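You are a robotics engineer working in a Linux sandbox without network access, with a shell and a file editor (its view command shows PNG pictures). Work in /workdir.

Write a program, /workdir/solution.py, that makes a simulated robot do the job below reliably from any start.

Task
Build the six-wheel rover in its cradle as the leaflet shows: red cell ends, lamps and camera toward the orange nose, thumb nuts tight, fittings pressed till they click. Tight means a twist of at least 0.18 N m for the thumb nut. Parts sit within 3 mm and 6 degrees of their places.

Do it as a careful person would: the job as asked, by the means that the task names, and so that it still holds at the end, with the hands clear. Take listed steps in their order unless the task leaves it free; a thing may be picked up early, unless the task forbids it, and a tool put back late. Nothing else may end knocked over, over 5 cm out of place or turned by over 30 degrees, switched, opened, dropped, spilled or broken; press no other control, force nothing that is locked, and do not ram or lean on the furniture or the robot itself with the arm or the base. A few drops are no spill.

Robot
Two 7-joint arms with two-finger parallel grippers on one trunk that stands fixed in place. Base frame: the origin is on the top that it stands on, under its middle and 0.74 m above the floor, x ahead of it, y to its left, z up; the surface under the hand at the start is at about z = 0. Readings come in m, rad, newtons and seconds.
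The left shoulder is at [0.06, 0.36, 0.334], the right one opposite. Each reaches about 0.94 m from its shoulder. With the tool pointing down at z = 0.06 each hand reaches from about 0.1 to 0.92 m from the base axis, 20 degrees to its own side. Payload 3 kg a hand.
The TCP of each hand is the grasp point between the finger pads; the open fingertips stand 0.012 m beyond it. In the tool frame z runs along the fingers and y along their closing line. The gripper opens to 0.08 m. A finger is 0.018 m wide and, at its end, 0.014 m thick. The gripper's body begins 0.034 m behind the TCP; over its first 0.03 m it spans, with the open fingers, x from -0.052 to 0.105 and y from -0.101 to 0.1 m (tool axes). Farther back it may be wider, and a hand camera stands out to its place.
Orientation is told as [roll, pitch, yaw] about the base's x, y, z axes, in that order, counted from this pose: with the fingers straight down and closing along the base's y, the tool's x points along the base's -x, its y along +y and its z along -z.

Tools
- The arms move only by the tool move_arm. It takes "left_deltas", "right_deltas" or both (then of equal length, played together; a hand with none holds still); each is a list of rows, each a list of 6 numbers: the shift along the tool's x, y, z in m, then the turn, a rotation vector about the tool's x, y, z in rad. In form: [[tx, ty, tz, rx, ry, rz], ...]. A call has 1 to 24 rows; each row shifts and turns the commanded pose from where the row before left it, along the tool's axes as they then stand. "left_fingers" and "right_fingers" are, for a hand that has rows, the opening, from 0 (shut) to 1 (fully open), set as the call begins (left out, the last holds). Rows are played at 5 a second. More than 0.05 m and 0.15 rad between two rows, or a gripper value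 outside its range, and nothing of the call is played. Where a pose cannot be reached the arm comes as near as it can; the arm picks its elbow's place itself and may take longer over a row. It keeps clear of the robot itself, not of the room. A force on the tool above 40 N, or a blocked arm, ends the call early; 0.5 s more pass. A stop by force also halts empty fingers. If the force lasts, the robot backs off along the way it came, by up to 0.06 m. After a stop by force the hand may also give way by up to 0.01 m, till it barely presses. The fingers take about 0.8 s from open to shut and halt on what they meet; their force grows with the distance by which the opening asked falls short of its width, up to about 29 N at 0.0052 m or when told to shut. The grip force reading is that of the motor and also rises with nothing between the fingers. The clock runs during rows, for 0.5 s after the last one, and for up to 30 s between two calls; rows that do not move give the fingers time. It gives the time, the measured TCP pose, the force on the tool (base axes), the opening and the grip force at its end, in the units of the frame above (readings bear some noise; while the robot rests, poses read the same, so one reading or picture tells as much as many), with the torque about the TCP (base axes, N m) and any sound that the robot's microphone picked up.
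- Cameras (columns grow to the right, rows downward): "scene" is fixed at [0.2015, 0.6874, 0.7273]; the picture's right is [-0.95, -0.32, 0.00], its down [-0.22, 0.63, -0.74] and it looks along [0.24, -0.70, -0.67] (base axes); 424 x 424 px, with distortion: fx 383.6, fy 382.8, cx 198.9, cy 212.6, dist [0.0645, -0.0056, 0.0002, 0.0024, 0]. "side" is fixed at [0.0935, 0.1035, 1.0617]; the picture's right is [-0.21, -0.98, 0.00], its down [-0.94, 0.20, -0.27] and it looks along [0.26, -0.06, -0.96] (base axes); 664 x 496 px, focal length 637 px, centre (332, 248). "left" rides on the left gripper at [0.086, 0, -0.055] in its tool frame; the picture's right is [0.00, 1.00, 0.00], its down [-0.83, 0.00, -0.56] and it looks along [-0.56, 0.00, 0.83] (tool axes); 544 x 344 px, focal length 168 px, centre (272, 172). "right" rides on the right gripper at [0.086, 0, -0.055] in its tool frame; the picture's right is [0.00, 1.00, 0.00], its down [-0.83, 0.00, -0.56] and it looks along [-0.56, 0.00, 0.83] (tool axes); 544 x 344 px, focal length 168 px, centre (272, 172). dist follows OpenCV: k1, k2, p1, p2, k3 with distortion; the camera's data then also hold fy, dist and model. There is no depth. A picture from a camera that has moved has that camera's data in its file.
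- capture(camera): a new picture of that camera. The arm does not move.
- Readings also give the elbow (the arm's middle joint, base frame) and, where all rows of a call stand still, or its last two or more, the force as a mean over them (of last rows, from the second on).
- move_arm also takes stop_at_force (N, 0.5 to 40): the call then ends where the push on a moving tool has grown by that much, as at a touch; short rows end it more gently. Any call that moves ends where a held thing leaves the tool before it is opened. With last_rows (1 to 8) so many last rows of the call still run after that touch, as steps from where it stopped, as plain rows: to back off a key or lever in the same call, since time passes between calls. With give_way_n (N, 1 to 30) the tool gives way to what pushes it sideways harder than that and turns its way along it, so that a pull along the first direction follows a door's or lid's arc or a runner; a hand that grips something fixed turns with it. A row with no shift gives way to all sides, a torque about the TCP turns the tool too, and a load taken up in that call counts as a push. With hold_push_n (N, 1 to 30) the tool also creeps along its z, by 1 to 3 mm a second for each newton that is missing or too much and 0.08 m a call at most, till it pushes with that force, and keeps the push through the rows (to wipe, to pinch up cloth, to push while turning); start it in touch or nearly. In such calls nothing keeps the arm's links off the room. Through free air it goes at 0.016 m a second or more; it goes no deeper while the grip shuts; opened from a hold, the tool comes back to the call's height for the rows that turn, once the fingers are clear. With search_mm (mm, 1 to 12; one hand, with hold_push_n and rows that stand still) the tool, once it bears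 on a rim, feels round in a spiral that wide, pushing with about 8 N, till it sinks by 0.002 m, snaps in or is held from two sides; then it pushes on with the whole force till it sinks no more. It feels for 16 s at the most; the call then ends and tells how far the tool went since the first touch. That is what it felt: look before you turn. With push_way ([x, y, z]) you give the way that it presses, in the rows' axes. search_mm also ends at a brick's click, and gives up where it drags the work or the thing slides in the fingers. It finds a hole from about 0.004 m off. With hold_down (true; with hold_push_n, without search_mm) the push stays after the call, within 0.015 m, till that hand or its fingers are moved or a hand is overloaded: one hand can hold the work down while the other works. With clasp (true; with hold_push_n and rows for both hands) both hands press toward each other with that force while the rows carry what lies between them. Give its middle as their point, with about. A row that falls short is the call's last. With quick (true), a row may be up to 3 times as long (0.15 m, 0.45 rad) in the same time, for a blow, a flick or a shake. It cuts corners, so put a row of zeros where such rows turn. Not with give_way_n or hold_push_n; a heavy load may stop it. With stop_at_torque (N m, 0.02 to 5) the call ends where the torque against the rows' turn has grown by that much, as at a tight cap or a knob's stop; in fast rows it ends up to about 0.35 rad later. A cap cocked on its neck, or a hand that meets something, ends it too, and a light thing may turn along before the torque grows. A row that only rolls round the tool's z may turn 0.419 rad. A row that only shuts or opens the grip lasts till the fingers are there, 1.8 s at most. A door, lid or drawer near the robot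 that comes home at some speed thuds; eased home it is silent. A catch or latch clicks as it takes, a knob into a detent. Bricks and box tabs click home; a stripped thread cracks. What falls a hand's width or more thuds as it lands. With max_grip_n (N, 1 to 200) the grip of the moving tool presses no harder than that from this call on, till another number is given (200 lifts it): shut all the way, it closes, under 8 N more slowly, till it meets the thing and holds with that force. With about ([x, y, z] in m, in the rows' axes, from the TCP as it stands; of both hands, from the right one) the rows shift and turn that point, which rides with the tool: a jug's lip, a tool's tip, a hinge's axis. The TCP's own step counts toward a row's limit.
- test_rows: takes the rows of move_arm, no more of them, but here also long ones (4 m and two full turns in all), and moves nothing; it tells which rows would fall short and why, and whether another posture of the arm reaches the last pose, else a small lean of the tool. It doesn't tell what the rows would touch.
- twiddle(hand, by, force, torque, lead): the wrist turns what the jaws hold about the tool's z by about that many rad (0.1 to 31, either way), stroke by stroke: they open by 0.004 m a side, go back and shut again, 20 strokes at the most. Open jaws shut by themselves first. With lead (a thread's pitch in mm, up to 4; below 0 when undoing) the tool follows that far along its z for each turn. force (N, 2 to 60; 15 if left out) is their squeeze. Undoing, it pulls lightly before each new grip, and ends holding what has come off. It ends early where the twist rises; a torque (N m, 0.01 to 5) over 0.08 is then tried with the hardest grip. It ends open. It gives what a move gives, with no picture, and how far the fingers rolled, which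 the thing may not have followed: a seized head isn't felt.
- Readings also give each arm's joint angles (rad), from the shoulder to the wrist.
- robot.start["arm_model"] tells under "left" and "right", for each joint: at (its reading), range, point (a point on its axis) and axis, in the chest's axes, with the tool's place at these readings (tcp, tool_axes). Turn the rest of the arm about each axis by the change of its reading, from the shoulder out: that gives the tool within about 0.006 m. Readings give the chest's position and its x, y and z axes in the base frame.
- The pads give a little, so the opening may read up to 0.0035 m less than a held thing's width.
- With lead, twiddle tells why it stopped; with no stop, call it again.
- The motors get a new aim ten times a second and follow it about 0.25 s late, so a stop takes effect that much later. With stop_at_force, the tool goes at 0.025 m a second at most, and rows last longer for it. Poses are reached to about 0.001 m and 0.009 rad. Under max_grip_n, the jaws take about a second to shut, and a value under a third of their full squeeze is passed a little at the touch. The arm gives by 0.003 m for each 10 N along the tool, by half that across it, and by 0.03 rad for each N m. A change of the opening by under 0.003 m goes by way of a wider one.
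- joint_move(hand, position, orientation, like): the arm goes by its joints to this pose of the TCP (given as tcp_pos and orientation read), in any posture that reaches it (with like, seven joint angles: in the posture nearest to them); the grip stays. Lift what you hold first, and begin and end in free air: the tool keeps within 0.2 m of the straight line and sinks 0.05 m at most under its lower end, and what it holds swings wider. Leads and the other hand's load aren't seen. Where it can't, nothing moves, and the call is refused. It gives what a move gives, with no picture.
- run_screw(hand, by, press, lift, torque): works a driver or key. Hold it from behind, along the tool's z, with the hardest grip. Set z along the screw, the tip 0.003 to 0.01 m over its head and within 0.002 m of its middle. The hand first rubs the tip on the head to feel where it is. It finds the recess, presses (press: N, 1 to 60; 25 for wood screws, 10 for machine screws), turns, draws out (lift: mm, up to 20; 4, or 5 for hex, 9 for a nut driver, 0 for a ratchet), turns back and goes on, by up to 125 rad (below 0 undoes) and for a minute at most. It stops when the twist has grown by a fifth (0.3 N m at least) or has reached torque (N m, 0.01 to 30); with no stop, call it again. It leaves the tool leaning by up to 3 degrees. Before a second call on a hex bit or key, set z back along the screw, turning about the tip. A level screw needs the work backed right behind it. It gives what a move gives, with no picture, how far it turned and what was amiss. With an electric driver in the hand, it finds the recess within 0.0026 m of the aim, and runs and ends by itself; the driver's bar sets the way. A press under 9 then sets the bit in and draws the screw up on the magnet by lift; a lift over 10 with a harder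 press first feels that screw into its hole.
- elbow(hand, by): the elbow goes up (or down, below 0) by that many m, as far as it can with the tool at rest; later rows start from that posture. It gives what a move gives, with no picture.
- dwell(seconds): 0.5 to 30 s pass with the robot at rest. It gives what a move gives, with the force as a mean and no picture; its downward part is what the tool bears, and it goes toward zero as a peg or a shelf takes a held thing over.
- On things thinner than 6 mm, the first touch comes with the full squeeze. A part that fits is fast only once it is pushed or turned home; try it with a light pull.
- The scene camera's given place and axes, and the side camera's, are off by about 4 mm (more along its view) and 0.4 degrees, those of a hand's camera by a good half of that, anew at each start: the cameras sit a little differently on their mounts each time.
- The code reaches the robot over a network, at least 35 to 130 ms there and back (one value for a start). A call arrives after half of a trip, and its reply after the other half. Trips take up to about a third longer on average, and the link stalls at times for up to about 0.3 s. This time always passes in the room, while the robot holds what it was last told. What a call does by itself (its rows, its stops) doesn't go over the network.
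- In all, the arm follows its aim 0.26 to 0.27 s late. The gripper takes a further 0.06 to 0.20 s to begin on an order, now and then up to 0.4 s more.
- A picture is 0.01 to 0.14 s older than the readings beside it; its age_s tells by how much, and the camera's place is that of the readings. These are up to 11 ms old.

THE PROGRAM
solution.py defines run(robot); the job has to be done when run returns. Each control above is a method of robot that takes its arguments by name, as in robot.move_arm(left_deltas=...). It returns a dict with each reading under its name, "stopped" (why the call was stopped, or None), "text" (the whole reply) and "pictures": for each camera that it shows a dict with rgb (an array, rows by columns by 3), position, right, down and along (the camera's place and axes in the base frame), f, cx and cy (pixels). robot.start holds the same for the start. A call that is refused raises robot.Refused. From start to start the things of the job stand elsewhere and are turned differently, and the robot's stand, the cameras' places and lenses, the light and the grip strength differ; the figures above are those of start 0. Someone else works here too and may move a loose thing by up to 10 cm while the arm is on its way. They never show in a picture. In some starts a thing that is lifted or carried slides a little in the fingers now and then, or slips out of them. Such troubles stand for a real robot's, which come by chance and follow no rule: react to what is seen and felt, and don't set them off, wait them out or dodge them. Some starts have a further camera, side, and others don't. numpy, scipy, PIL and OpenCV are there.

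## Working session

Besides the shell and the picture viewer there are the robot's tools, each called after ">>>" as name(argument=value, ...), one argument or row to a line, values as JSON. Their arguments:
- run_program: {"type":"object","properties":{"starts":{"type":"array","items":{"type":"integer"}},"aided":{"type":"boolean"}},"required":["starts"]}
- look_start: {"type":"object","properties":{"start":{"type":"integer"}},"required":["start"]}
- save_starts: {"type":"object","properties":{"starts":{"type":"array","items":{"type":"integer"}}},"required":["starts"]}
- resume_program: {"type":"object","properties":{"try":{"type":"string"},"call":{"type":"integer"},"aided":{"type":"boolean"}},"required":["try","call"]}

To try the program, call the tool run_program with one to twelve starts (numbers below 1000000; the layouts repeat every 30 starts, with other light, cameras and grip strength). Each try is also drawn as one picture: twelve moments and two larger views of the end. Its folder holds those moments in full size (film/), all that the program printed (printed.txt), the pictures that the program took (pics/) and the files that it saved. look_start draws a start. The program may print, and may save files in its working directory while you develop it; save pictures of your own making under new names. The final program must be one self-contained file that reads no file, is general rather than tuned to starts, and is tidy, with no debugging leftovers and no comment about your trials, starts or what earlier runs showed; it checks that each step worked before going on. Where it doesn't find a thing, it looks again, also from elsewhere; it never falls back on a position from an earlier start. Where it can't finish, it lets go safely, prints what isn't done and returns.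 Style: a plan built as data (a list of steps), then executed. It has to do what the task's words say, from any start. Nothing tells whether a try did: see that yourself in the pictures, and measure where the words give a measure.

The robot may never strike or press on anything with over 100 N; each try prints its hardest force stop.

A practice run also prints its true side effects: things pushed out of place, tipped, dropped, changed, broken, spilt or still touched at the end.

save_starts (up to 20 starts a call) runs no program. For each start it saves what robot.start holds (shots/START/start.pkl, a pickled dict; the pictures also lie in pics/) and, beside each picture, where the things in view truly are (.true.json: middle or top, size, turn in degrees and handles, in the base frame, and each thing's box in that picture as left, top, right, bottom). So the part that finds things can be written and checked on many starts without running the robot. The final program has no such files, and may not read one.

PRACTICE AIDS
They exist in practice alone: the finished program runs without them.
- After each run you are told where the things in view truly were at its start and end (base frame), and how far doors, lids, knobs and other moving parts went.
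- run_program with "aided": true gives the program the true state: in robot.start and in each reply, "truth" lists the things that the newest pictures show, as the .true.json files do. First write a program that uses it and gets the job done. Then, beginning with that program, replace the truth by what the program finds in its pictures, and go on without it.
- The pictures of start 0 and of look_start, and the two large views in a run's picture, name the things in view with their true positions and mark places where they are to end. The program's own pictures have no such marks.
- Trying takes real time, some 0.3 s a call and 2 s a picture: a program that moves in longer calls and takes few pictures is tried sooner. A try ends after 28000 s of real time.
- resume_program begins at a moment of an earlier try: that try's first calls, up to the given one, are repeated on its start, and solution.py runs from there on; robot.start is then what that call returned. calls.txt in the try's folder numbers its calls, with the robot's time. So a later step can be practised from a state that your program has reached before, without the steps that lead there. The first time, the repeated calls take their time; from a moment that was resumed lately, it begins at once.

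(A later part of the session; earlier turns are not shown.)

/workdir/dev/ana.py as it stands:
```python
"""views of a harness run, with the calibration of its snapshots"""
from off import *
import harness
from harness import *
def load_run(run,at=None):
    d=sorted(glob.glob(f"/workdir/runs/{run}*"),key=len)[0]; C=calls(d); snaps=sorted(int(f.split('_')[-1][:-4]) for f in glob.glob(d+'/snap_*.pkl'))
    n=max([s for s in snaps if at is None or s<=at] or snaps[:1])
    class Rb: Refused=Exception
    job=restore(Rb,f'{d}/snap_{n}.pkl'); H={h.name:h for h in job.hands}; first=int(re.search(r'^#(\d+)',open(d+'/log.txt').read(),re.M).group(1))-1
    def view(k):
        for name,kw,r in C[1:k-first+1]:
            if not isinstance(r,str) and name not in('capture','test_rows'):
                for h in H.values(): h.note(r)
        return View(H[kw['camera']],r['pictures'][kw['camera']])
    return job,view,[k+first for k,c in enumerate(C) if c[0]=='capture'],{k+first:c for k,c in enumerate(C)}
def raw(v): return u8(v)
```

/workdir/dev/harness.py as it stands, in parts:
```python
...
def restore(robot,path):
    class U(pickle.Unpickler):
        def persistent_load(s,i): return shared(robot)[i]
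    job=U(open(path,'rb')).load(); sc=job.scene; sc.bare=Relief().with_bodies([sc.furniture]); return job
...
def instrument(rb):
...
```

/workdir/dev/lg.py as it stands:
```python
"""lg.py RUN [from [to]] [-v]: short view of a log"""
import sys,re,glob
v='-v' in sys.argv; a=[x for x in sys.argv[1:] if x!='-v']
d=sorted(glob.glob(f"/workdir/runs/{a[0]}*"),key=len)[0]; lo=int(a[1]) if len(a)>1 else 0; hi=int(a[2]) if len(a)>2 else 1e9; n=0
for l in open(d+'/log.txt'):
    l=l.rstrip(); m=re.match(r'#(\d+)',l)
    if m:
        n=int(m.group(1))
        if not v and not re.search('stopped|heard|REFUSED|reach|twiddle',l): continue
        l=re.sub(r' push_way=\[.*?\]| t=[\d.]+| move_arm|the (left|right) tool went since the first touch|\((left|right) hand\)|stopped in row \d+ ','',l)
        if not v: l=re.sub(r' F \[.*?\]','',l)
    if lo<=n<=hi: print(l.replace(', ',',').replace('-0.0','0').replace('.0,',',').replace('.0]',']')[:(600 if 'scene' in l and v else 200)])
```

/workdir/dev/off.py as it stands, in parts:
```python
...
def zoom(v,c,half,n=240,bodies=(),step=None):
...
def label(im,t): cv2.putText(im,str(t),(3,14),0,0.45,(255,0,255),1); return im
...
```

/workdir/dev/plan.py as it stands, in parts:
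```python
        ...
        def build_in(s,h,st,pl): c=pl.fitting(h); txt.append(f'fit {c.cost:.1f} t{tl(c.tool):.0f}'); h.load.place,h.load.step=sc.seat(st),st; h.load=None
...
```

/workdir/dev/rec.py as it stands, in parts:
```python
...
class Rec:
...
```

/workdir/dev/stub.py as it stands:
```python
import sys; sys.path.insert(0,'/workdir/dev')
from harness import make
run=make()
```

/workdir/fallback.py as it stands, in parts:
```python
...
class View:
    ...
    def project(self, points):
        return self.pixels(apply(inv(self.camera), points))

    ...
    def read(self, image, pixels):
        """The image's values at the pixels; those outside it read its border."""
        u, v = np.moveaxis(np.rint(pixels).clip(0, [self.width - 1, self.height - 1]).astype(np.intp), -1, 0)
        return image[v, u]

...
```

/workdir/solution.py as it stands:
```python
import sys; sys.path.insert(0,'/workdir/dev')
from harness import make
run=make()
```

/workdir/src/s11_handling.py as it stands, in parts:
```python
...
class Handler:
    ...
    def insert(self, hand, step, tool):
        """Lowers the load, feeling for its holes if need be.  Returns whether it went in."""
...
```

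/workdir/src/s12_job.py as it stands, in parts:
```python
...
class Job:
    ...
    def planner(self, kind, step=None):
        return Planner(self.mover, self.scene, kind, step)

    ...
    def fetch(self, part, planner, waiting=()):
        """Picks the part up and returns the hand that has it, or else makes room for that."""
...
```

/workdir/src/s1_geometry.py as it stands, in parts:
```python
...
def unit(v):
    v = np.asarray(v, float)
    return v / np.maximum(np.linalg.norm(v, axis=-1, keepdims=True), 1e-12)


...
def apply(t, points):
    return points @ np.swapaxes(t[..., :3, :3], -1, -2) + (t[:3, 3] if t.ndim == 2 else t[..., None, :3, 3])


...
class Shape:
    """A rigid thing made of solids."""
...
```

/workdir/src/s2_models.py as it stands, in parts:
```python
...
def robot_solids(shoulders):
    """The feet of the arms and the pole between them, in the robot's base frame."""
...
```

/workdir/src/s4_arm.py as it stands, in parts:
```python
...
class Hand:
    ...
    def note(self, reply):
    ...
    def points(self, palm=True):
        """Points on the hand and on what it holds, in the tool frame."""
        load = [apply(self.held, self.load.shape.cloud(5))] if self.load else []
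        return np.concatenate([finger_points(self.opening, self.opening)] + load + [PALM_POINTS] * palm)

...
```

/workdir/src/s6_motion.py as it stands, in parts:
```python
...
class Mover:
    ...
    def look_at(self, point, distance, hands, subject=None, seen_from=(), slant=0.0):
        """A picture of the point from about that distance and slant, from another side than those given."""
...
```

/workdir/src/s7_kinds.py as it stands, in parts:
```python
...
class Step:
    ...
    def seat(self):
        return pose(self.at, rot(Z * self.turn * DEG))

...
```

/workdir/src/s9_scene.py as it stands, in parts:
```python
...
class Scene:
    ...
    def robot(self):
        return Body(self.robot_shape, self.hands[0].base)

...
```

View /workdir/v/a.png

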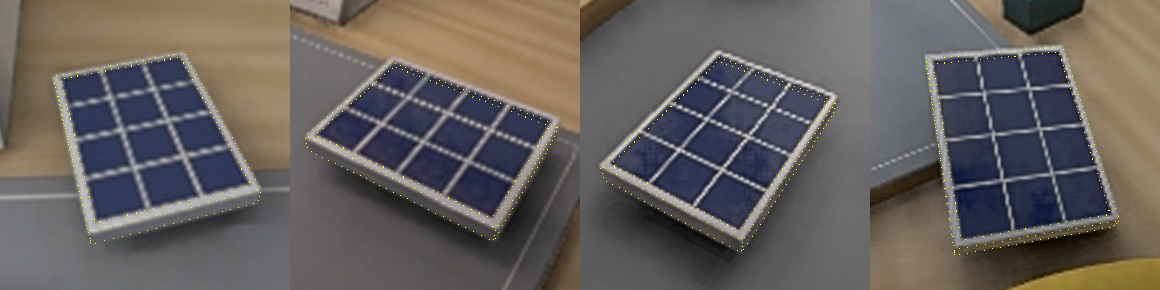

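```bash
cd /workdir; cat > /tmp/g10.py <<'E'
import sys; sys.path.insert(0,'/workdir/dev')
from ana import *
ims=[]
for run,at in(('030_start3',570),('030_start14',503)):
    job,view,pics,C=load_run(run,at); d=[p for p in job.scene.parts if p.kind is DECK][0]; c=apply(d.place,np.array([0,0,22.]))
    V=[]
    for k in pics:
        if at-110<k<at:
            v=view(k); uv,z=v.project(c[None]); s=unit(v.eye-c)
            if z[0]>0 and 40<uv[0,0]<500 and 20<uv[0,1]<230: V.append((np.linalg.norm(v.eye-c)*(0.3+s[2]),k,v))
    V.sort(key=lambda x:x[0]); print([(round(a),k,unit(v.eye-c).round(1)) for a,k,v in V[:4]],d.place[:3,3])
    ims+= [zoom(v,c,42,380,[d]) for _,_,v in V[:3]]
cv2.imwrite('/workdir/v/a.png',np.vstack([np.hstack(ims[:3]),np.hstack(ims[3:])])[50:-50,:,::-1])
E
python /tmp/g10.py
```

```text
[(105, 465, array([-0.2, -0.3,  0.9])), (136, 463, array([-0.1, -0.2,  1. ])), (141, 472, array([-0.1,  0.2,  1. ])), (142, 475, array([ 0.6, -0.6,  0.6]))] [ 1.05  0.79 63.  ]
[(102, 458, array([-0.1, -0.3,  0.9])), (105, 460, array([-0.1, -0.3,  1. ])), (114, 483, array([-0.3, -0.3,  0.9])), (123, 402, array([-0. , -0.6,  0.8]))] [ 0.49  0.34 63.  ]
```

View /workdir/v/a.png

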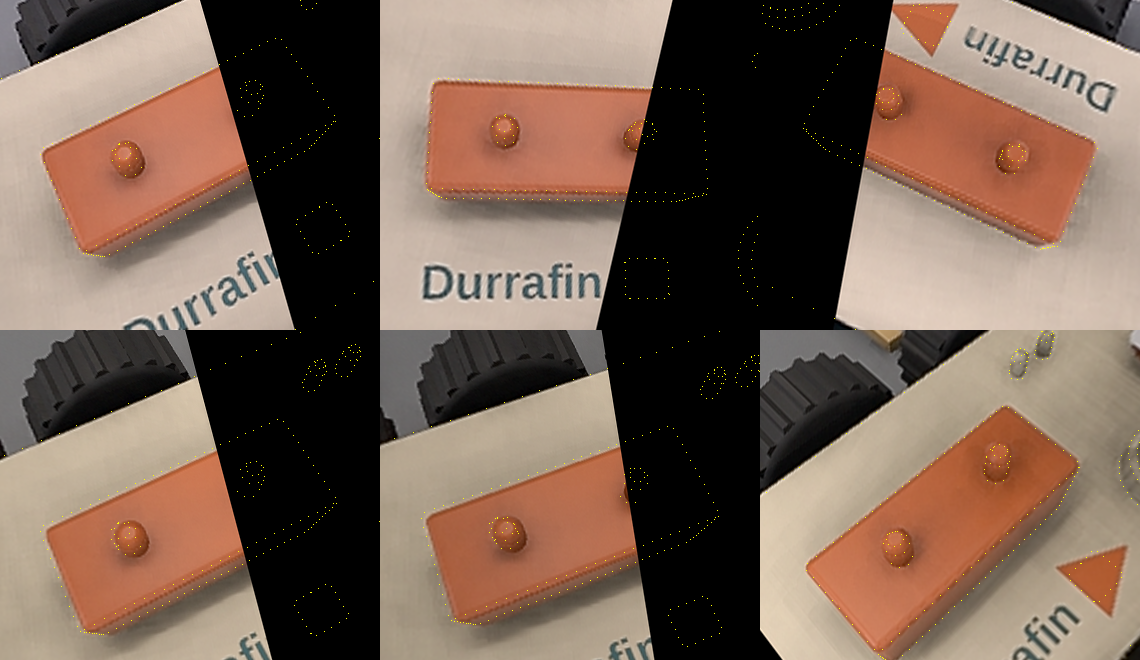

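```bash
cd /workdir; grep -n "== #.*\(panel\|dish\)" runs/030_start3/log.txt; grep -c REFUSED runs/030_start3/log.txt; cat > dev/e7.py <<'E'
import sys; sys.path.insert(0,'/workdir/dev')
from harness import *
def run(robot):
    rb=Rec(robot); instrument(rb); job=restore(rb,'/workdir/runs/030_start3/snap_%d.pkl'%N); rb.n=N
    job.scene.robot_shape=Shape(robot_solids([h.arm.points[0] for h in job.hands]))
    for h in job.hands: h.note(robot.start)
    p=[p for p in job.scene.parts if p.kind is PANEL][0]; out=[]
    def looks():
        V=[]
        for k in range(3): V.append(job.mover.look_at(p.middle,190,job.hands,p,[v.eye for v in V],80))
        return [(rb.n-0,v.eye,p.place.copy()) for v in V],V
    from off import zoom
    ims=[[zoom(v,p.middle-8*Z,50,380,[p]+[d for d in job.scene.parts if d.kind is DECK],2.5) for v in looks()[1]]]
    st=[s for s in PLAN if s.kind is PANEL][0]; pl=job.planner(PANEL,st); h=job.fetch(p,pl); job.handler.build_in(h,st,pl); p.place=job.scene.seat(st)
    ims+=[[zoom(v,p.middle-8*Z,50,380,[p]+[d for d in job.scene.parts if d.kind is DECK],2.5) for v in looks()[1]]]
    cv2.imwrite('/workdir/v/a.png',np.vstack([np.hstack(r)[60:-60] for r in ims])[...,::-1])
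E
```

```text
903:== #547 step 8, solar panel at x = 0 mm cpu 79
949:== #575 step 8, solar panel at x = 0 mm cpu 81
960:== #579 step 9, dish at x = -64 mm cpu 82
12
```

```bash
cd /workdir; grep -h REFUSED runs/030_*/log.txt | sed 's/^#[0-9]* //' | cut -c1-200 | sort | uniq -c; cat > dev/at.py <<'E'
"""at.py RUN N: the call number for resume_program"""
import sys,re
print(int(sys.argv[2])-sum(int(m)<=int(sys.argv[2]) for m in re.findall(r'^#(\d+) \w+ REFUSED',open(f'/workdir/runs/{sys.argv[1]}/log.txt').read(),re.M)))
E
python dev/at.py 030_start3 547; sed -i 's/^def run(robot):/N=547\ndef run(robot):/' dev/e7.py; cp dev/e7.py solution.py; grep -n REFUSED runs/030_start3/log.txt | cut -c1-12 | tr '\n' ' '
```

```text
     99 joint_move REFUSED it found no way there; nothing moved
538
3:#3 joint_m 29:#28 joint 106:#80 join 232:#152 joi 278:#184 joi 421:#264 joi 681:#417 joi 703:#435 joi 775:#480 joi 910:#553 joi 975:#591 joi 1138:#680 jo 
```

>>> resume_program(
  try="030_start3",
  call=538,
)

```text
start 3: the program ran to its end; ended at 1235 s after 39 calls; force stops 0; side effects: none; picture: runs/032_start3/film.png
truly, at the start (base frame, m): rover deck middle [0.495, -0.05, 0.036], turned -90.0 degrees; sample canister middle [0.259, -0.139, 0.027], turned -148.0 degrees; green cell middle [0.216, 0.052, 0.017], turned 13.0 degrees; green cell middle [0.468, 0.108, 0.019], turned 48.0 degrees; yellow wheel unit middle [0.377, 0.158, 0.039], turned 13.0 degrees; yellow wheel unit middle [0.518, 0.305, 0.039], turned 17.0 degrees; yellow wheel unit middle [0.604, 0.227, 0.023], turned -90.0 degrees; blue wheel unit middle [0.402, -0.34, 0.039], turned -176.0 degrees; blue wheel unit middle [0.229, -0.072, 0.039], turned -23.0 degrees;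 blue wheel unit middle [0.362, -0.451, 0.027], turned -178.0 degrees; headlamp bar middle [0.491, -0.457, 0.009], turned -112.0 degrees; rear bumper middle [0.247, 0.185, 0.018], turned 102.0 degrees; thumb nut middle [0.248, 0.272, 0.017], turned 68.0 degrees; thumb nut middle [0.362, 0.313, 0.017], turned 65.0 degrees; camera mast middle [0.5, -0.23, 0.055], turned -90.0 degrees; rover camera middle [0.233, -0.291, 0.021], turned 45.0 degrees
truly, at the end (base frame, m): rover deck middle [0.351, -0.051, 0.079], turned -90.0 degrees; sample canister middle [0.317, -0.109, 0.084], turned 76.0 degrees; green cell middle [0.35, -0.09, 0.049], turned -91.0 degrees; green cell middle [0.351, -0.01, 0.052], turned -91.0 degrees; yellow wheel unit middle [0.303, 0.02, 0.048], turned -90.0 degrees; yellow wheel unit middle [0.302, -0.12, 0.049], turned -90.0 degrees; yellow wheel unit middle [0.303, -0.05, 0.048], turned -90.0 degrees; blue wheel unit middle [0.398, 0.02, 0.048], turned -90.0 degrees; blue wheel unit middle [0.397, -0.12, 0.048], turned -89.0 degrees; blue wheel unit middle [0.447, -0.043, 0.035], turned -180.0 degrees; headlamp bar middle [0.349, -0.178, 0.057], turned -91.0 degrees; rear bumper middle [0.351, 0.078, 0.057], turned 90.0 degrees; thumb nut middle [0.349, -0.146, 0.074], turned 51.0 degrees; thumb nut middle [0.351, 0.046, 0.074], turned 32.0 degrees; camera mast middle [0.5, -0.23, 0.055], turned -90.0 degrees; rover camera middle [0.233, -0.291, 0.021], turned 45.0 degrees
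```

View /workdir/v/a.png

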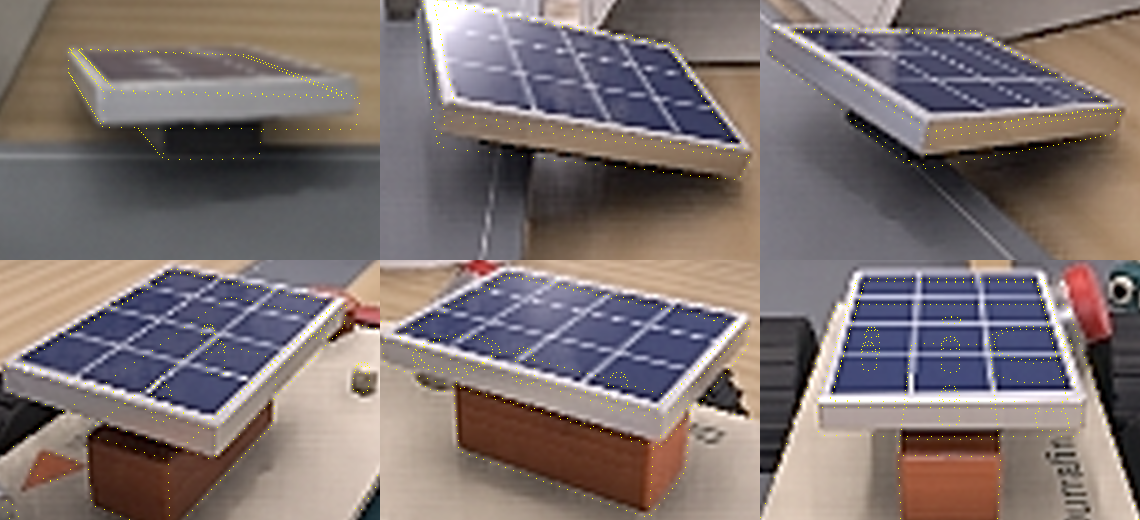

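```bash
cd /workdir; python dev/lg.py 032_start3 | cut -c1-170; cat runs/030_start3/printed.txt | head
```

```text
  route via 1
#552 joint_move REFUSED it found no way there; nothing moved
  guess solar panel [267,204,17] up [-0.31  0.08  0.95] m 0.86 s 0.82 lead 999
> take solar panel right c=0.49 tilt 9 w=55.4 g=[-2,0,23] at [267,201,8] up [-0.31  0.08  0.95]
  fit take sup 0.59 [-0.2,0.1,0,0.1,-0.1,-0.3]
> offer right c=0.08 tilt 10 w=55.4 g=[-2,0,24] at [1,1,89] up [0. 0. 1.]
  route via 1
  fit fitted sup 0.72 [-0.8,0.1,-0.1,-0.2,-2.2,0]
  fit fitted sup 0.77 [1.4,-0.1,-2.9,0.9,-0.1,0.2]
  fit measure_rover sup 0.79 [-1.1,-0.2,0,0,0,-0.1]
  fit fitted sup 0.69 [-0.6,0.1,-0.1,-0.4,-2.3,0.2]
  fit fitted sup 0.74 [1.1,-0.1,-2.6,0.6,-0.2,0]
  fit measure_rover sup 0.71 [-0.1,0,0.1,0,0,0]
> insert from [ 0.2 -0.5 12.5]
#576 right=2 stop_at_force=7.0 -> [351.9,-52.4,121.7] op 55.4 : force
  rel [0.1 1.3 9.3] F [ 0.7  0.2 -0.1] T [03 04  0.02]
#577 right=5 hold_push_n=20.0 search_mm=4 -> [350.6,-51.3,112.8] op 55.4 : [0012,0.001,0091] | heard: snap | : it sank and bears again,or is held from two sides; the comm
  rel [-1.   0.   0.4] F [ 0.1 -1.8  1.3] T [02  0.04  0.  ]
  fit seat sup 0.94 [1.3,0.2,2.9,-0.5,-0.3,1]
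  height 2.9
done 19 troubles 5 t=1360 cpu 88 mem 296 
```

```bash
cd /workdir; cat > /tmp/g11.py <<'E'
import sys; sys.path.insert(0,'/workdir/dev')
from ana import *
run='030_start3'; job,view,pics,C=load_run(run,547); c=np.array([0,55,45.]); ims=[]; last=-99
for k in pics:
    if k>150:
        v=view(k); uv,z=v.project(c[None])
        if z[0]>0 and 30<uv[0,0]<510 and 20<uv[0,1]<230 and k>last+18: ims.append(label(zoom(v,c,90,190),k)); last=k
ims=ims[:18]; ims+=[0*ims[0]]*(-len(ims)%6)
cv2.imwrite('/workdir/v/a.png',np.vstack([np.hstack(ims[i:i+6]) for i in range(0,len(ims),6)])[...,::-1])
E
python /tmp/g11.py; python dev/ins.py wheel 030_start3; grep "^==" runs/030_start3/log.txt | cut -c1-50 | sed -n 3,14p
```

```text
wheel
   3#116 l t0 w18 snap (1.2,0.2,0.0) h0.6
   3#138 l t0 w18 snap (0.8,0.4,0.2) h0.8
   3#198 l t0 w34 snap (0.6,1.0,0.5) h1.1
   3#221 l t0 w18 snap (0.8,-0.6,-0.2) h0.8
   3#242 l t0 w18 (0.3,0.1,7.3) snap (0.0,-1.0,-0.0) h0.2
   3#301 r t10 w34 (0.2,0.9,10.3) snap (0.4,-2.3,2.2) h0.4
== #99 step 3, blue wheel at x = 70 mm cpu 43
== #120 step 3, blue wheel at x = -70 mm cpu 45
== #142 step 3, blue wheel at x = 0 mm cpu 47
== #167 step 3, blue wheel at x = 0 mm cpu 48
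== #202 step 4, yellow wheel at x = 70 mm cpu 50
== #225 step 4, yellow wheel at x = -70 mm cpu 51
== #247 step 4, yellow wheel at x = 0 mm cpu 53
== #254 step 4, yellow wheel at x = 0 mm cpu 54
== #282 step 4, yellow wheel at x = 0 mm cpu 55
== #306 step 5, bumper at x = -128 mm cpu 57
== #325 step 5, lamp bar at x = 128 mm cpu 59
== #346 step 6, deck at x = 0 mm cpu 61
```

View /workdir/v/a.png

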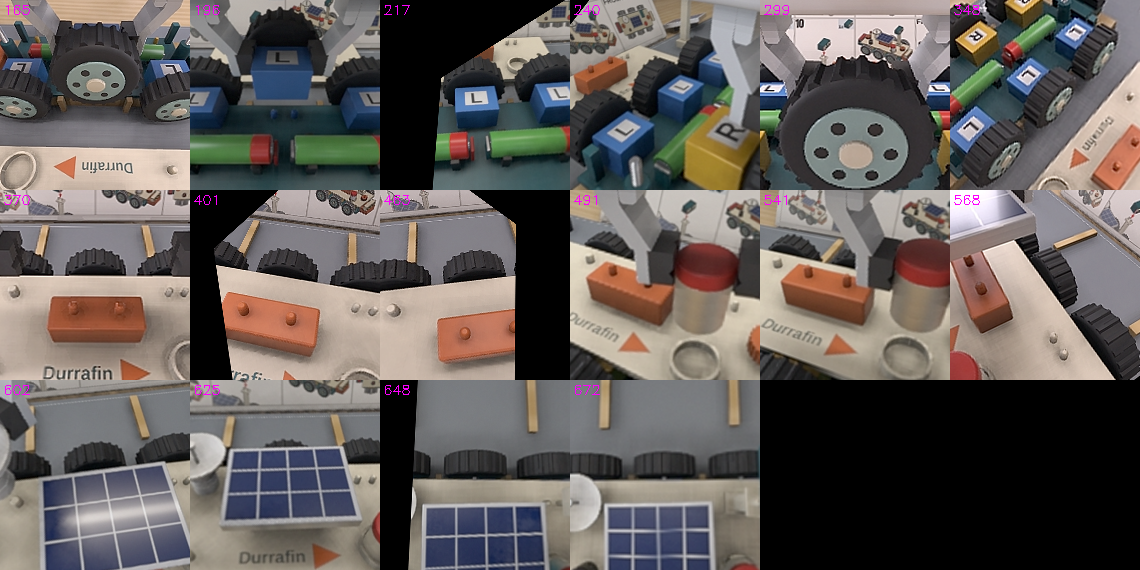

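```bash
cd /workdir; ls runs/032_start3/film | tr '\n' ' '; python - <<'E'
import glob,cv2,numpy as np
F=sorted(glob.glob('/workdir/runs/032_start3/film/*'))
ims=[cv2.resize(cv2.imread(f)[60:300,200:440],None,fx=0.8,fy=0.8) for f in F]
cv2.imwrite('/workdir/v/a.png',np.vstack([np.hstack(ims[:6]),np.hstack(ims[6:12])]))
E
```

```text
00_0s.png 01_37s.png 02_91s.png 03_137s.png 04_197s.png 05_273s.png 06_340s.png 07_473s.png 08_684s.png 09_961s.png 10_1079s.png 11_1235s.png 
```

View /workdir/v/a.png

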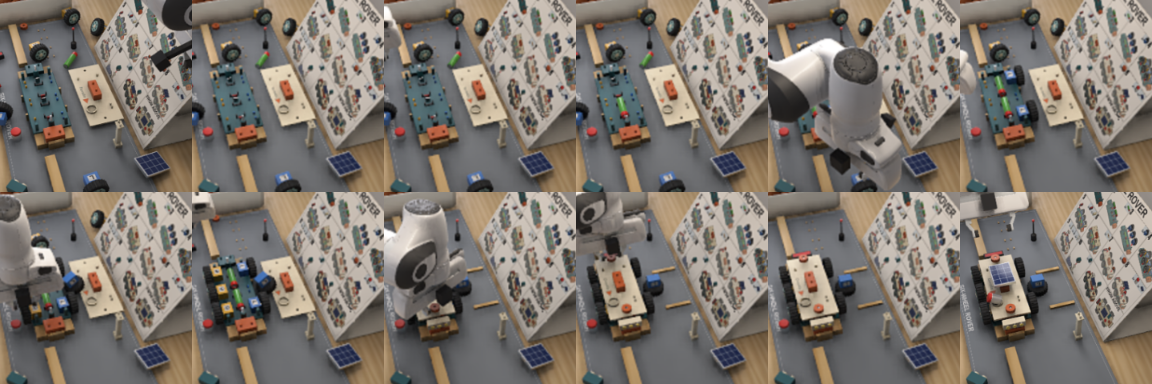

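```bash
cd /workdir; python dev/lg.py 030_start3 152 170 -v | cut -c1-200; echo; python dev/lg.py 030_start14 222 232 -v | cut -c1-200; echo; python dev/lg.py 030_start1 220 229 -v | cut -c1-200
```

```text
#152 joint_move REFUSED it found no way there; nothing moved
#153 left=14 -> [270,361.8,761.9] F [0.2,-1,0.5] op 36.6
#154 joint_move  -> [497.3,-462.9,448.7] F [1.1,0.7,0] op 51.7
#155 joint_move  -> [362.9,-435.6,92] F [-0.5,-0.5,0.3] op 51.7
#156 right=1 -> [363.5,-435.4,81.9] F [0.5,-0.2,-0.6] op 51.7
#157 pic 49 right
  fit take sup 0.63 [0.6,-1.5,0,0,0,0.5]
#158 right=2 stop_at_force=5.0 -> [361.9,-441.4,37.9] F [-0.5,-0.6,-0.2] op 51.7
#159 right=1 f=0.0 -> [362,-441.8,38.1] F [1.5,-1.4,-0.3] op 33.4
#160 right=1 stop_at_force=16.0 -> [361.6,-440.1,63.2] F [0.2,-0.1,0.1] op 33.4
> offer right c=0.05 tilt 0 w=33.6 g=[0,5,24] at [-1,36,36] up [0. 0. 1.]
#161 right=3 -> [362.4,-440.4,114.6] F [0.6,1,-1.3] op 33.4
  route via 1
#162 joint_move  -> [437.2,-273.6,140.2] F [-0.6,0,0.1] op 33.4
#163 joint_move  -> [390.6,-49.7,119.3] F [-0.2,0.2,-1] op 33.4
#164 right=2 -> [392.5,-49.3,98.2] F [0.1,-0.4,-0.2] op 33.4
#165 pic 50 right
  fit fitted sup 0.72 [0.8,0,0,-0.1,1,0.1]
  fit fitted sup 0.74 [1.3,0,-0.6,-0.1,0.9,0.2]
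  fit measure_rover sup 0.62 [0,-0.1,0.1,0,0,-0.1]
#166 right=1 stop_at_force=8.0 -> [388.4,-48.7,78.1] F [0.1,-0.3,-0.9] op 33.4 : force
#167 right=1 stop_at_force=8.0 -> [394.4,-49.5,98.9] F [0.9,0.6,-0.4] op 33.4
!! In step 3,blue wheel at x = 0 mm: the right hand did not arrive (stopped in row 1 (right hand): the force on the tool changed by as much as was asked; the commanded pose now lies on the row's line,
== #167 step 3,blue wheel at x = 0 mm cpu 48
> put right c=0.44 tilt 0 w=33.6 g=[0,5,24] at [-22,-156,17] up [0. 0. 1.]
#168 right=2 -> [394.1,-49.9,117.7] F [-0.3,-0.3,-0.6] op 33.4
#169 joint_move  -> [191.5,-32.3,119.2] F [0.2,0.2,-0.9] op 33.4
#170 right=3 -> [190.3,-32.6,60.3] F [0.9,0.3,-0.5] op 33.4

#222 right=2 stop_at_force=7.0 -> [287.9,36.6,85.8] F [0,-0.2,0.9] op 19.1 : force
  rel [-0.7 -1.1  8.6] F [ 0.2 -0.   0.9] T [01  0.1   0.05]
#223 right=5 hold_push_n=20.0 search_mm=4 -> [283.2,34.3,82.5] F [-3.1,-2.7,10] op 19.5 : [0046,0027,0033]
  rel [ 1.6 -5.9  5.3] F [ 2.7 -3.1 10. ] T [ 0.12  0.02 07]
#224 right=1 stop_at_force=16.0 -> [283.2,34.2,99.9] F [-0.1,0.1,-0.2] op 19.5
> offer right c=0.41 tilt 16 w=18.0 g=[5,26,41] at [69,-35,36] up [0. 0. 1.]
#225 right=1 stop_at_force=8.0 -> [285.4,34,136.6] F [0.3,0.2,-1] op 19.5
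#226 joint_move  -> [289.4,35.9,136] F [0.1,0.5,-0.6] op 19.5
#227 right=1 stop_at_force=8.0 -> [287.4,36.5,117.7] F [-0.1,0,-1] op 19.5
#228 pic 64 right
  fit fitted sup 0.20 [-0.3,0,0,0.1,-0.6,-0.1]
  fit fitted sup 0.53 [1.5,-0.3,-0.9,0.8,-7.4,-1.4]
  fit measure_rover sup 0.67 [-0.9,-0.7,0,0,0,0.2]
#229 right=1 stop_at_force=8.0 -> [288.1,37.9,97.3] F [1.1,0.3,1.7] op 19.5 : force
#230 right=1 stop_at_force=8.0 -> [286.8,36.1,117] F [-0.4,-0.3,-0.8] op 19.5
!! In step 4,yellow wheel at x = 70 mm: the right hand did not arrive (stopped in row 1 (right hand): the force on the tool changed by as much as was asked; the commanded pose now lies on the row's li
== #230 step 4,yellow wheel at x = 70 mm cpu 50
> put right c=0.42 tilt 23 w=18.0 g=[6,26,40] at [69,-172,17] up [0. 0. 1.]
#231 right=1 -> [287.5,36.8,135.5] F [-0.1,0.8,-0.7] op 19.5
#232 joint_move  -> [203.7,38.9,135.2] F [0.6,-0.4,0.1] op 19.5

#220 right=1 stop_at_force=16.0 -> [502.4,219,96.9] F [0.9,-0.3,-0.9] op 19.6
> offer right c=0.31 tilt 0 w=18.0 g=[-1,26,45] at [-70,-36,36] up [0. 0. 1.]
#221 right=3 -> [503.7,220.8,137.9] F [0.6,-0.5,-0.8] op 19.6
  route via 1
#222 joint_move  -> [317.8,197.6,163.6] F [-0.2,0.3,-1] op 19.6
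#223 joint_move  -> [287.6,118.9,140.4] F [0.4,-1.3,-0.6] op 19.6
#224 right=1 stop_at_force=8.0 -> [288.2,118.6,120.9] F [0,0.2,-0.9] op 19.6
#225 pic 64 right
  fit fitted sup 0.85 [-0.2,0,0,0.2,0,-0.1]
  fit fitted sup 0.84 [0.3,0,-0.9,-0.3,-0.1,-0.2]
  fit measure_rover sup 0.64 [0,-0.1,0.1,0,0,0.2]
#226 right=1 stop_at_force=8.0 -> [290.1,119.9,97.9] F [-0.5,0.2,1.2] op 19.6 : force
#227 right=1 stop_at_force=8.0 -> [284.9,118.6,119.8] F [-0.8,-0.3,-0.9] op 19.6
!! In step 4,yellow wheel at x = -70 mm: the right hand did not arrive (stopped in row 1 (right hand): the force on the tool changed by as much as was asked; the commanded pose now lies on the row's l
== #227 step 4,yellow wheel at x = -70 mm cpu 51
> put right c=0.31 tilt 0 w=18.0 g=[-1,26,45] at [-69,-174,17] up [0. 0. 1.]
#228 right=2 -> [284,117.9,139.9] F [0.4,-0.8,0.3] op 19.6
#229 joint_move  -> [201.6,119.3,139.6] F [0.9,-0.5,-1] op 19.6
```

```bash
cd /workdir && cp dev/stub.py solution.py && wc -l src/* && cat dev/stub.py && cat src/s2_models.py
```

```text
      0 src/__pycache__
      6 src/head.txt
    327 src/s10_planning.py
    175 src/s11_handling.py
    159 src/s12_job.py
    243 src/s1_geometry.py
    145 src/s2_models.py
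    193 src/s3_vision.py
    182 src/s4_arm.py
    122 src/s5_room.py
    195 src/s6_motion.py
    208 src/s7_kinds.py
    244 src/s8_finding.py
    256 src/s9_scene.py
   2455 totalwc: src/__pycache__: Is a directory
```

```bash
cd /workdir && cat src/s7_kinds.py
```

```text
from s6_motion import *  # SECTION

# ======================================================================================
# The parts, and the leaflet's steps.
# ======================================================================================

# How each colour shows beside a mat of (120, 120, 120), and how much its brightness, strength and hue vary.
PALETTE = {
    'grey': ((120, 120, 120), 0.19, 0.028, 0.013),
    'table': ((198, 165, 121), 0.18, 0.04, 0.013),
    'wood': ((198, 160, 109), 0.25, 0.06, 0.015),
    'teal': ((62, 96, 98), 0.27, 0.11, 0.025),
    'orange': ((197, 102, 62), 0.35, 0.15, 0.035),
    'cream': ((225, 208, 178), 0.27, 0.027, 0.012),
    'white': ((198, 191, 181), 0.28, 0.035, 0.012),
    'black': ((45, 44, 43), 0.36, 0.06, 0.025),
    'blue': ((62, 96, 148), 0.28, 0.12, 0.03),
    'navy': ((68, 74, 104), 0.3, 0.12, 0.025),
    'yellow': ((179, 134, 53), 0.4, 0.18, 0.035),
    'red': ((190, 63, 57), 0.3, 0.2, 0.04),
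    'green': ((95, 147, 75), 0.3, 0.1, 0.045),
    'mint': ((104, 117, 107), 0.33, 0.035, 0.04),
}
COLOURS = list(PALETTE)
DIRECTIONS = sphere_points(200)
CUBE_TURNS = Rotation.create_group('O').as_matrix()


def colour_numbers(solids):
    """Each solid's place in the palette; the one after the last stands for any colour."""
    return np.array([COLOURS.index(s.colour) if s.colour in PALETTE else len(COLOURS) for s in solids], np.uint8)


def up_to_z(up):
    """A rotation that turns this direction of a thing straight up."""
    return frame(up, Y if abs(unit(up)[1]) < 0.9 else X).T


def turns_about(point, rotations):
    return pose(point - rotations @ point, rotations)


@dataclass
class Pinch:
    """A way to hold a part: the line along which the fingers close, through each of some points."""
    axis: np.ndarray
    points: list
    cost: float = 0.0
    fitting_cost: float = 0.0   # what comes on top if the part is to be pushed home in this hold


@dataclass(eq=False)
class Kind:
    name: str
    solids: list
    rests: list                 # what may point up when it lies on a table; the usual way first
    pinches: list
    symmetry: tuple = (Z, 1)    # it is the same after any of so many turns about this axis
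    fastening: str = 'click'
    rarity: float = 0.05        # how much better the pictures have to match before it is taken to have tumbled
    axle: np.ndarray = None     # a point on the line along y about which most of it is round
    balance: tuple = None       # its centre of mass, if that is not its middle
    reversible: bool = False    # either end may be up

    def __post_init__(self):
        self.shape, self.rests = Shape(self.solids), unit(self.rests)
        self.cloud = self.shape.cloud(4)
        self.middle = (self.cloud.min(0) + self.cloud.max(0)).round(1) / 2
        self.radius = np.linalg.norm(self.cloud - self.middle, axis=1).max()
        outermost = self.cloud[np.unique((self.cloud @ DIRECTIONS.T).argmax(0))]
        self.feet = np.r_[outermost, self.cloud[::np.clip(len(self.cloud) // 120, 1, 5)]]
        self.balance = self.middle if self.balance is None else np.array(self.balance, float)
        axis, count = self.symmetry
        self.turns = turns_about(self.middle, rot(np.arange(count)[:, None] * axis * 2 * np.pi / count))
        if self.reversible:
            self.turns = np.r_[self.turns, self.turns @ turns_about(self.middle, rot(np.pi * X))]
        self.look_alikes = turns_about(self.middle, CUBE_TURNS)
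        if self.axle is not None:
            self.look_alikes = np.r_[self.look_alikes, turns_about(self.axle, rot(np.arange(1, 16)[:, None] * Y * np.pi / 8))]

    def samples(self):
        """Points on its surface, their colours, and the area that each shows in each of DIRECTIONS."""
        points, normals, areas, owners = self.shape.surface(1.5 + self.radius / 50)
        pick = np.searchsorted(np.cumsum(areas), (np.arange(260) + 0.5) / 260 * areas.sum())
        points, normals = points[pick], normals[pick]
        shown = (DIRECTIONS @ normals.T).clip(0) * areas.sum() / 260
        for row, direction in zip(shown, DIRECTIONS):
            row *= self.shape.cast(points + 0.3 * normals, np.tile(direction, (260, 1)))[1] < 0
        return points.astype(np.float32), colour_numbers(self.solids)[owners[pick]], shown.astype(np.float32)

    def shares(self):
        """How much of it shows in each colour."""
        _, colours, shown = self.samples
        areas = np.bincount(colours, shown[DIRECTIONS @ self.rests[0] > -0.2].sum(0), len(COLOURS) + 1)[:-1]
        return areas / areas.sum()

    def marker(self):
        """The middle of what shows in a colour of its own."""
        points, colours, _ = self.samples
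        return points[colours < len(COLOURS)].mean(0)

    def flips(self):
        """Turns after which it has much the same outline, though it is not the same."""
        found = [pose()]
        for turn in turns_about(self.balance, CUBE_TURNS):
            alike = np.mean(self.shape.depth_inside(apply(turn, self.samples[0])) > -2) > 0.87
            if alike and all(self.apart(other, turn)[1] > 0.5 for other in found):
                found.append(turn)
        return found[1:]

    def oddness(self, poses):
        return self.rarity * (poses[..., 2, :3] @ self.rests[0] < 0.75)

    def apart(self, a, b):
        """Distance of the middles, and the least angle, between two poses of it."""
        axis, count = self.symmetry
        shift = np.linalg.norm(a[:3, :3] @ self.middle + a[:3, 3] - b[:3, :3] @ self.middle - b[:3, 3])
        if count > 2:
            cos = (a[:3, :3] @ axis) @ (b[:3, :3] @ axis)
            return shift, np.arccos(np.clip(abs(cos) if self.reversible else cos, -1, 1))
        return shift, gap(a @ self.turns, b)[1].min()


@dataclass(eq=False)
class Part(Body):
    kind: Kind = None
    fast: bool = False      # it has clicked, been tightened or been set down in its seat
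    step: 'Step' = None     # by which it has been built in

    @property
    def middle(self):
        return apply(self.place, self.kind.middle)


def wheel_kind(colour):
    rolls = np.arange(8) * np.pi / 4
    upright = np.c_[np.sin(rolls), np.zeros(8), np.cos(rolls)]
    leaning = [(0, 0.497, 0.868), (0, 0.47, -0.883), (0.932, 0.363, 0), (-0.932, 0.363, 0)]
    tread = [(28 * x, 26, 11.3 + 28 * z) for x, _, z in upright]
    pinches = [Pinch(X, [(0, 0, 14), (0, -6, 14), (0, -11, 14), (0, 4, 14)]), Pinch(Y, tread, 0.1, 0.3), Pinch(Z, [(0, -2, 12), (10, -2, 12), (-10, -2, 12)], 0.1, np.inf)]
    pinches += [Pinch(axis, [(0, 26, 11.3)], 0.25, 0.4) for axis in upright[:4]]
    return Kind(f'{colour} wheel', wheel_solids(colour), [*upright, *leaning, -Y, Y], pinches, rarity=0, axle=11.3 * Z, balance=(0, 24, 11.3))


SIDES = [Z, X, -X, -Z, Y, -Y]
CELL = Kind('cell', cell_solids(), [Z], [Pinch(Y, [(0, 0, 9), (6, 0, 9), (-6, 0, 9)]), Pinch(Y, [(20, 0, 9), (-20, 0, 9)], 0.3, np.inf),
                                         Pinch(X, [(0, 0, 9), (0, 0, 13)], 0.4, np.inf)], (X, 24), rarity=0)
BLUE_WHEEL, YELLOW_WHEEL = wheel_kind('blue'), wheel_kind('yellow')
BUMPER = Kind('bumper', bumper_solids(), SIDES[:4], [Pinch(X, [(0, 0, 9), (0, 0, 13)]), Pinch(Y, [(0, 0, 9), (0, 0, 13)], 0.05),
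                                                     Pinch(X, [(0, 17, 9), (0, -17, 9), (0, 17, 13), (0, -17, 13)], 0.2, np.inf),
                                                     Pinch(Y, [(4, 0, 12), (-4, 0, 12), (4, 0, 4), (-4, 0, 4)], 0.3, np.inf),
                                                     Pinch(Z, [(0, 0, 8)], 0.2, np.inf)], (Z, 2))
LAMP_BAR = Kind('lamp bar', lamp_solids(), SIDES[:4], [Pinch(Y, [(0, 0, 10), (0, 0, 14)]), Pinch(X, [(0, 0, 10), (0, 8.5, 10), (0, -8.5, 10)], 0.3),
                                                       Pinch(Y, [(4, 0, 13), (-4, 0, 13)], 0.3, np.inf), Pinch(Z, [(0, 0, 9)], 0.2, np.inf)], balance=(0, 0, 8.85))
DECK = Kind('deck', deck_solids(), [Z], [Pinch(Y, [(0, 0, 18)]), Pinch(X, [(0, 0, 18)], 0.1)], fastening='set', balance=(0, 0, 6))
NUT = Kind('thumb nut', nut_solids(), [Z, X], [Pinch(Y, [(0, 0, 7), (0, 0, 11.3)])], (Z, 24), fastening='screw', reversible=True)
CANISTER = Kind('canister', canister_solids(), [Z, X, -Z], [Pinch(Y, [(0, 0, 25), (0, 0, 17)])], (Z, 24), fastening='set')
PANEL = Kind('solar panel', panel_solids(), [Z, -Z], [Pinch(Y, [(0, 0, 14)]), Pinch(Y, [(22, 0, 14), (-22, 0, 14)], 0.3, np.inf),
                                                      Pinch(X, [(0, 0, 14)], 0.6)], (Z, 2))
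MAST = Kind('mast', mast_solids(), [Z, X, -X, Y, -Y], [Pinch(axis, [(0, 0, 68), (0, 0, 55), (0, 0, 35)]) for axis in (X, Y)], (Z, 2))
WHIP = Kind('whip', whip_solids(), [Z, X], [Pinch(Y, [(0, 0, 11)]), Pinch(Y, [(0, 0, 60)], 0.3, 0.3)], (Z, 24), balance=(0, 0, 15))
DISH = Kind('dish', dish_solids(), [Z, (0.946, 0, 0.326), (0.42, 0, -0.91)], [Pinch(Y, [(0, 0, 33)]), Pinch(Y, [(0, 0, 11)], 0.1)], (Z, 24))
CAMERA = Kind('camera', camera_solids(), SIDES, [Pinch(Y, [(0, 0, 12)]), Pinch(X, [(0, 0, 12)], 0.3),
                                                 Pinch(Z, [(0, 0, 11)], 0.2, np.inf)], balance=(0, 0, 10.8))

# The box's contents, in the order in which they are looked for: large and plain things first.
CONTENTS = ([DECK] + [BLUE_WHEEL] * 3 + [YELLOW_WHEEL] * 3 + [CELL] * 2
            + [PANEL, CAMERA, NUT, NUT, DISH, LAMP_BAR, MAST, BUMPER, CANISTER, WHIP])


@dataclass(eq=False)
class Step:
    """A part of this kind goes to its seat on the chassis, or on a part that is built in before it."""
    leaflet: int
    kind: Kind
    at: tuple
    on: Kind = None
    turn: float = 0.0

    @property
    def seat(self):
        return pose(self.at, rot(Z * self.turn * DEG))

    def __str__(self):
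        return f'step {self.leaflet}, {self.kind.name} at x = {self.at[0]:.0f} mm'


PLAN = [
    Step(2, CELL, (40, 0, PLATE_TOP + 4)),
    Step(2, CELL, (-40, 0, PLATE_TOP + 4)),
    *(Step(3, BLUE_WHEEL, (x, 36, PLATE_TOP)) for x in (70, -70, 0)),
    *(Step(4, YELLOW_WHEEL, (x, -36, PLATE_TOP), turn=180) for x in (70, -70, 0)),
    Step(5, BUMPER, (-128, 0, BLOCK_TOP)),
    Step(5, LAMP_BAR, (128, 0, BLOCK_TOP)),
    Step(6, DECK, (0, 0, DECK_FOOT)),
    Step(7, NUT, (96, 0, 4), on=DECK),
    Step(7, NUT, (-96, 0, 4), on=DECK),
    Step(8, CANISTER, (60, -27, 4), on=DECK),
    Step(8, PANEL, (0, 0, 25.7), on=DECK),
    Step(9, DISH, (-63.5, 27, 4), on=DECK),
    Step(9, WHIP, (-64, -30, 4), on=DECK),
    Step(9, MAST, (62, 28, 4), on=DECK),
    Step(10, CAMERA, (0, 0, 81), on=MAST),
]
```

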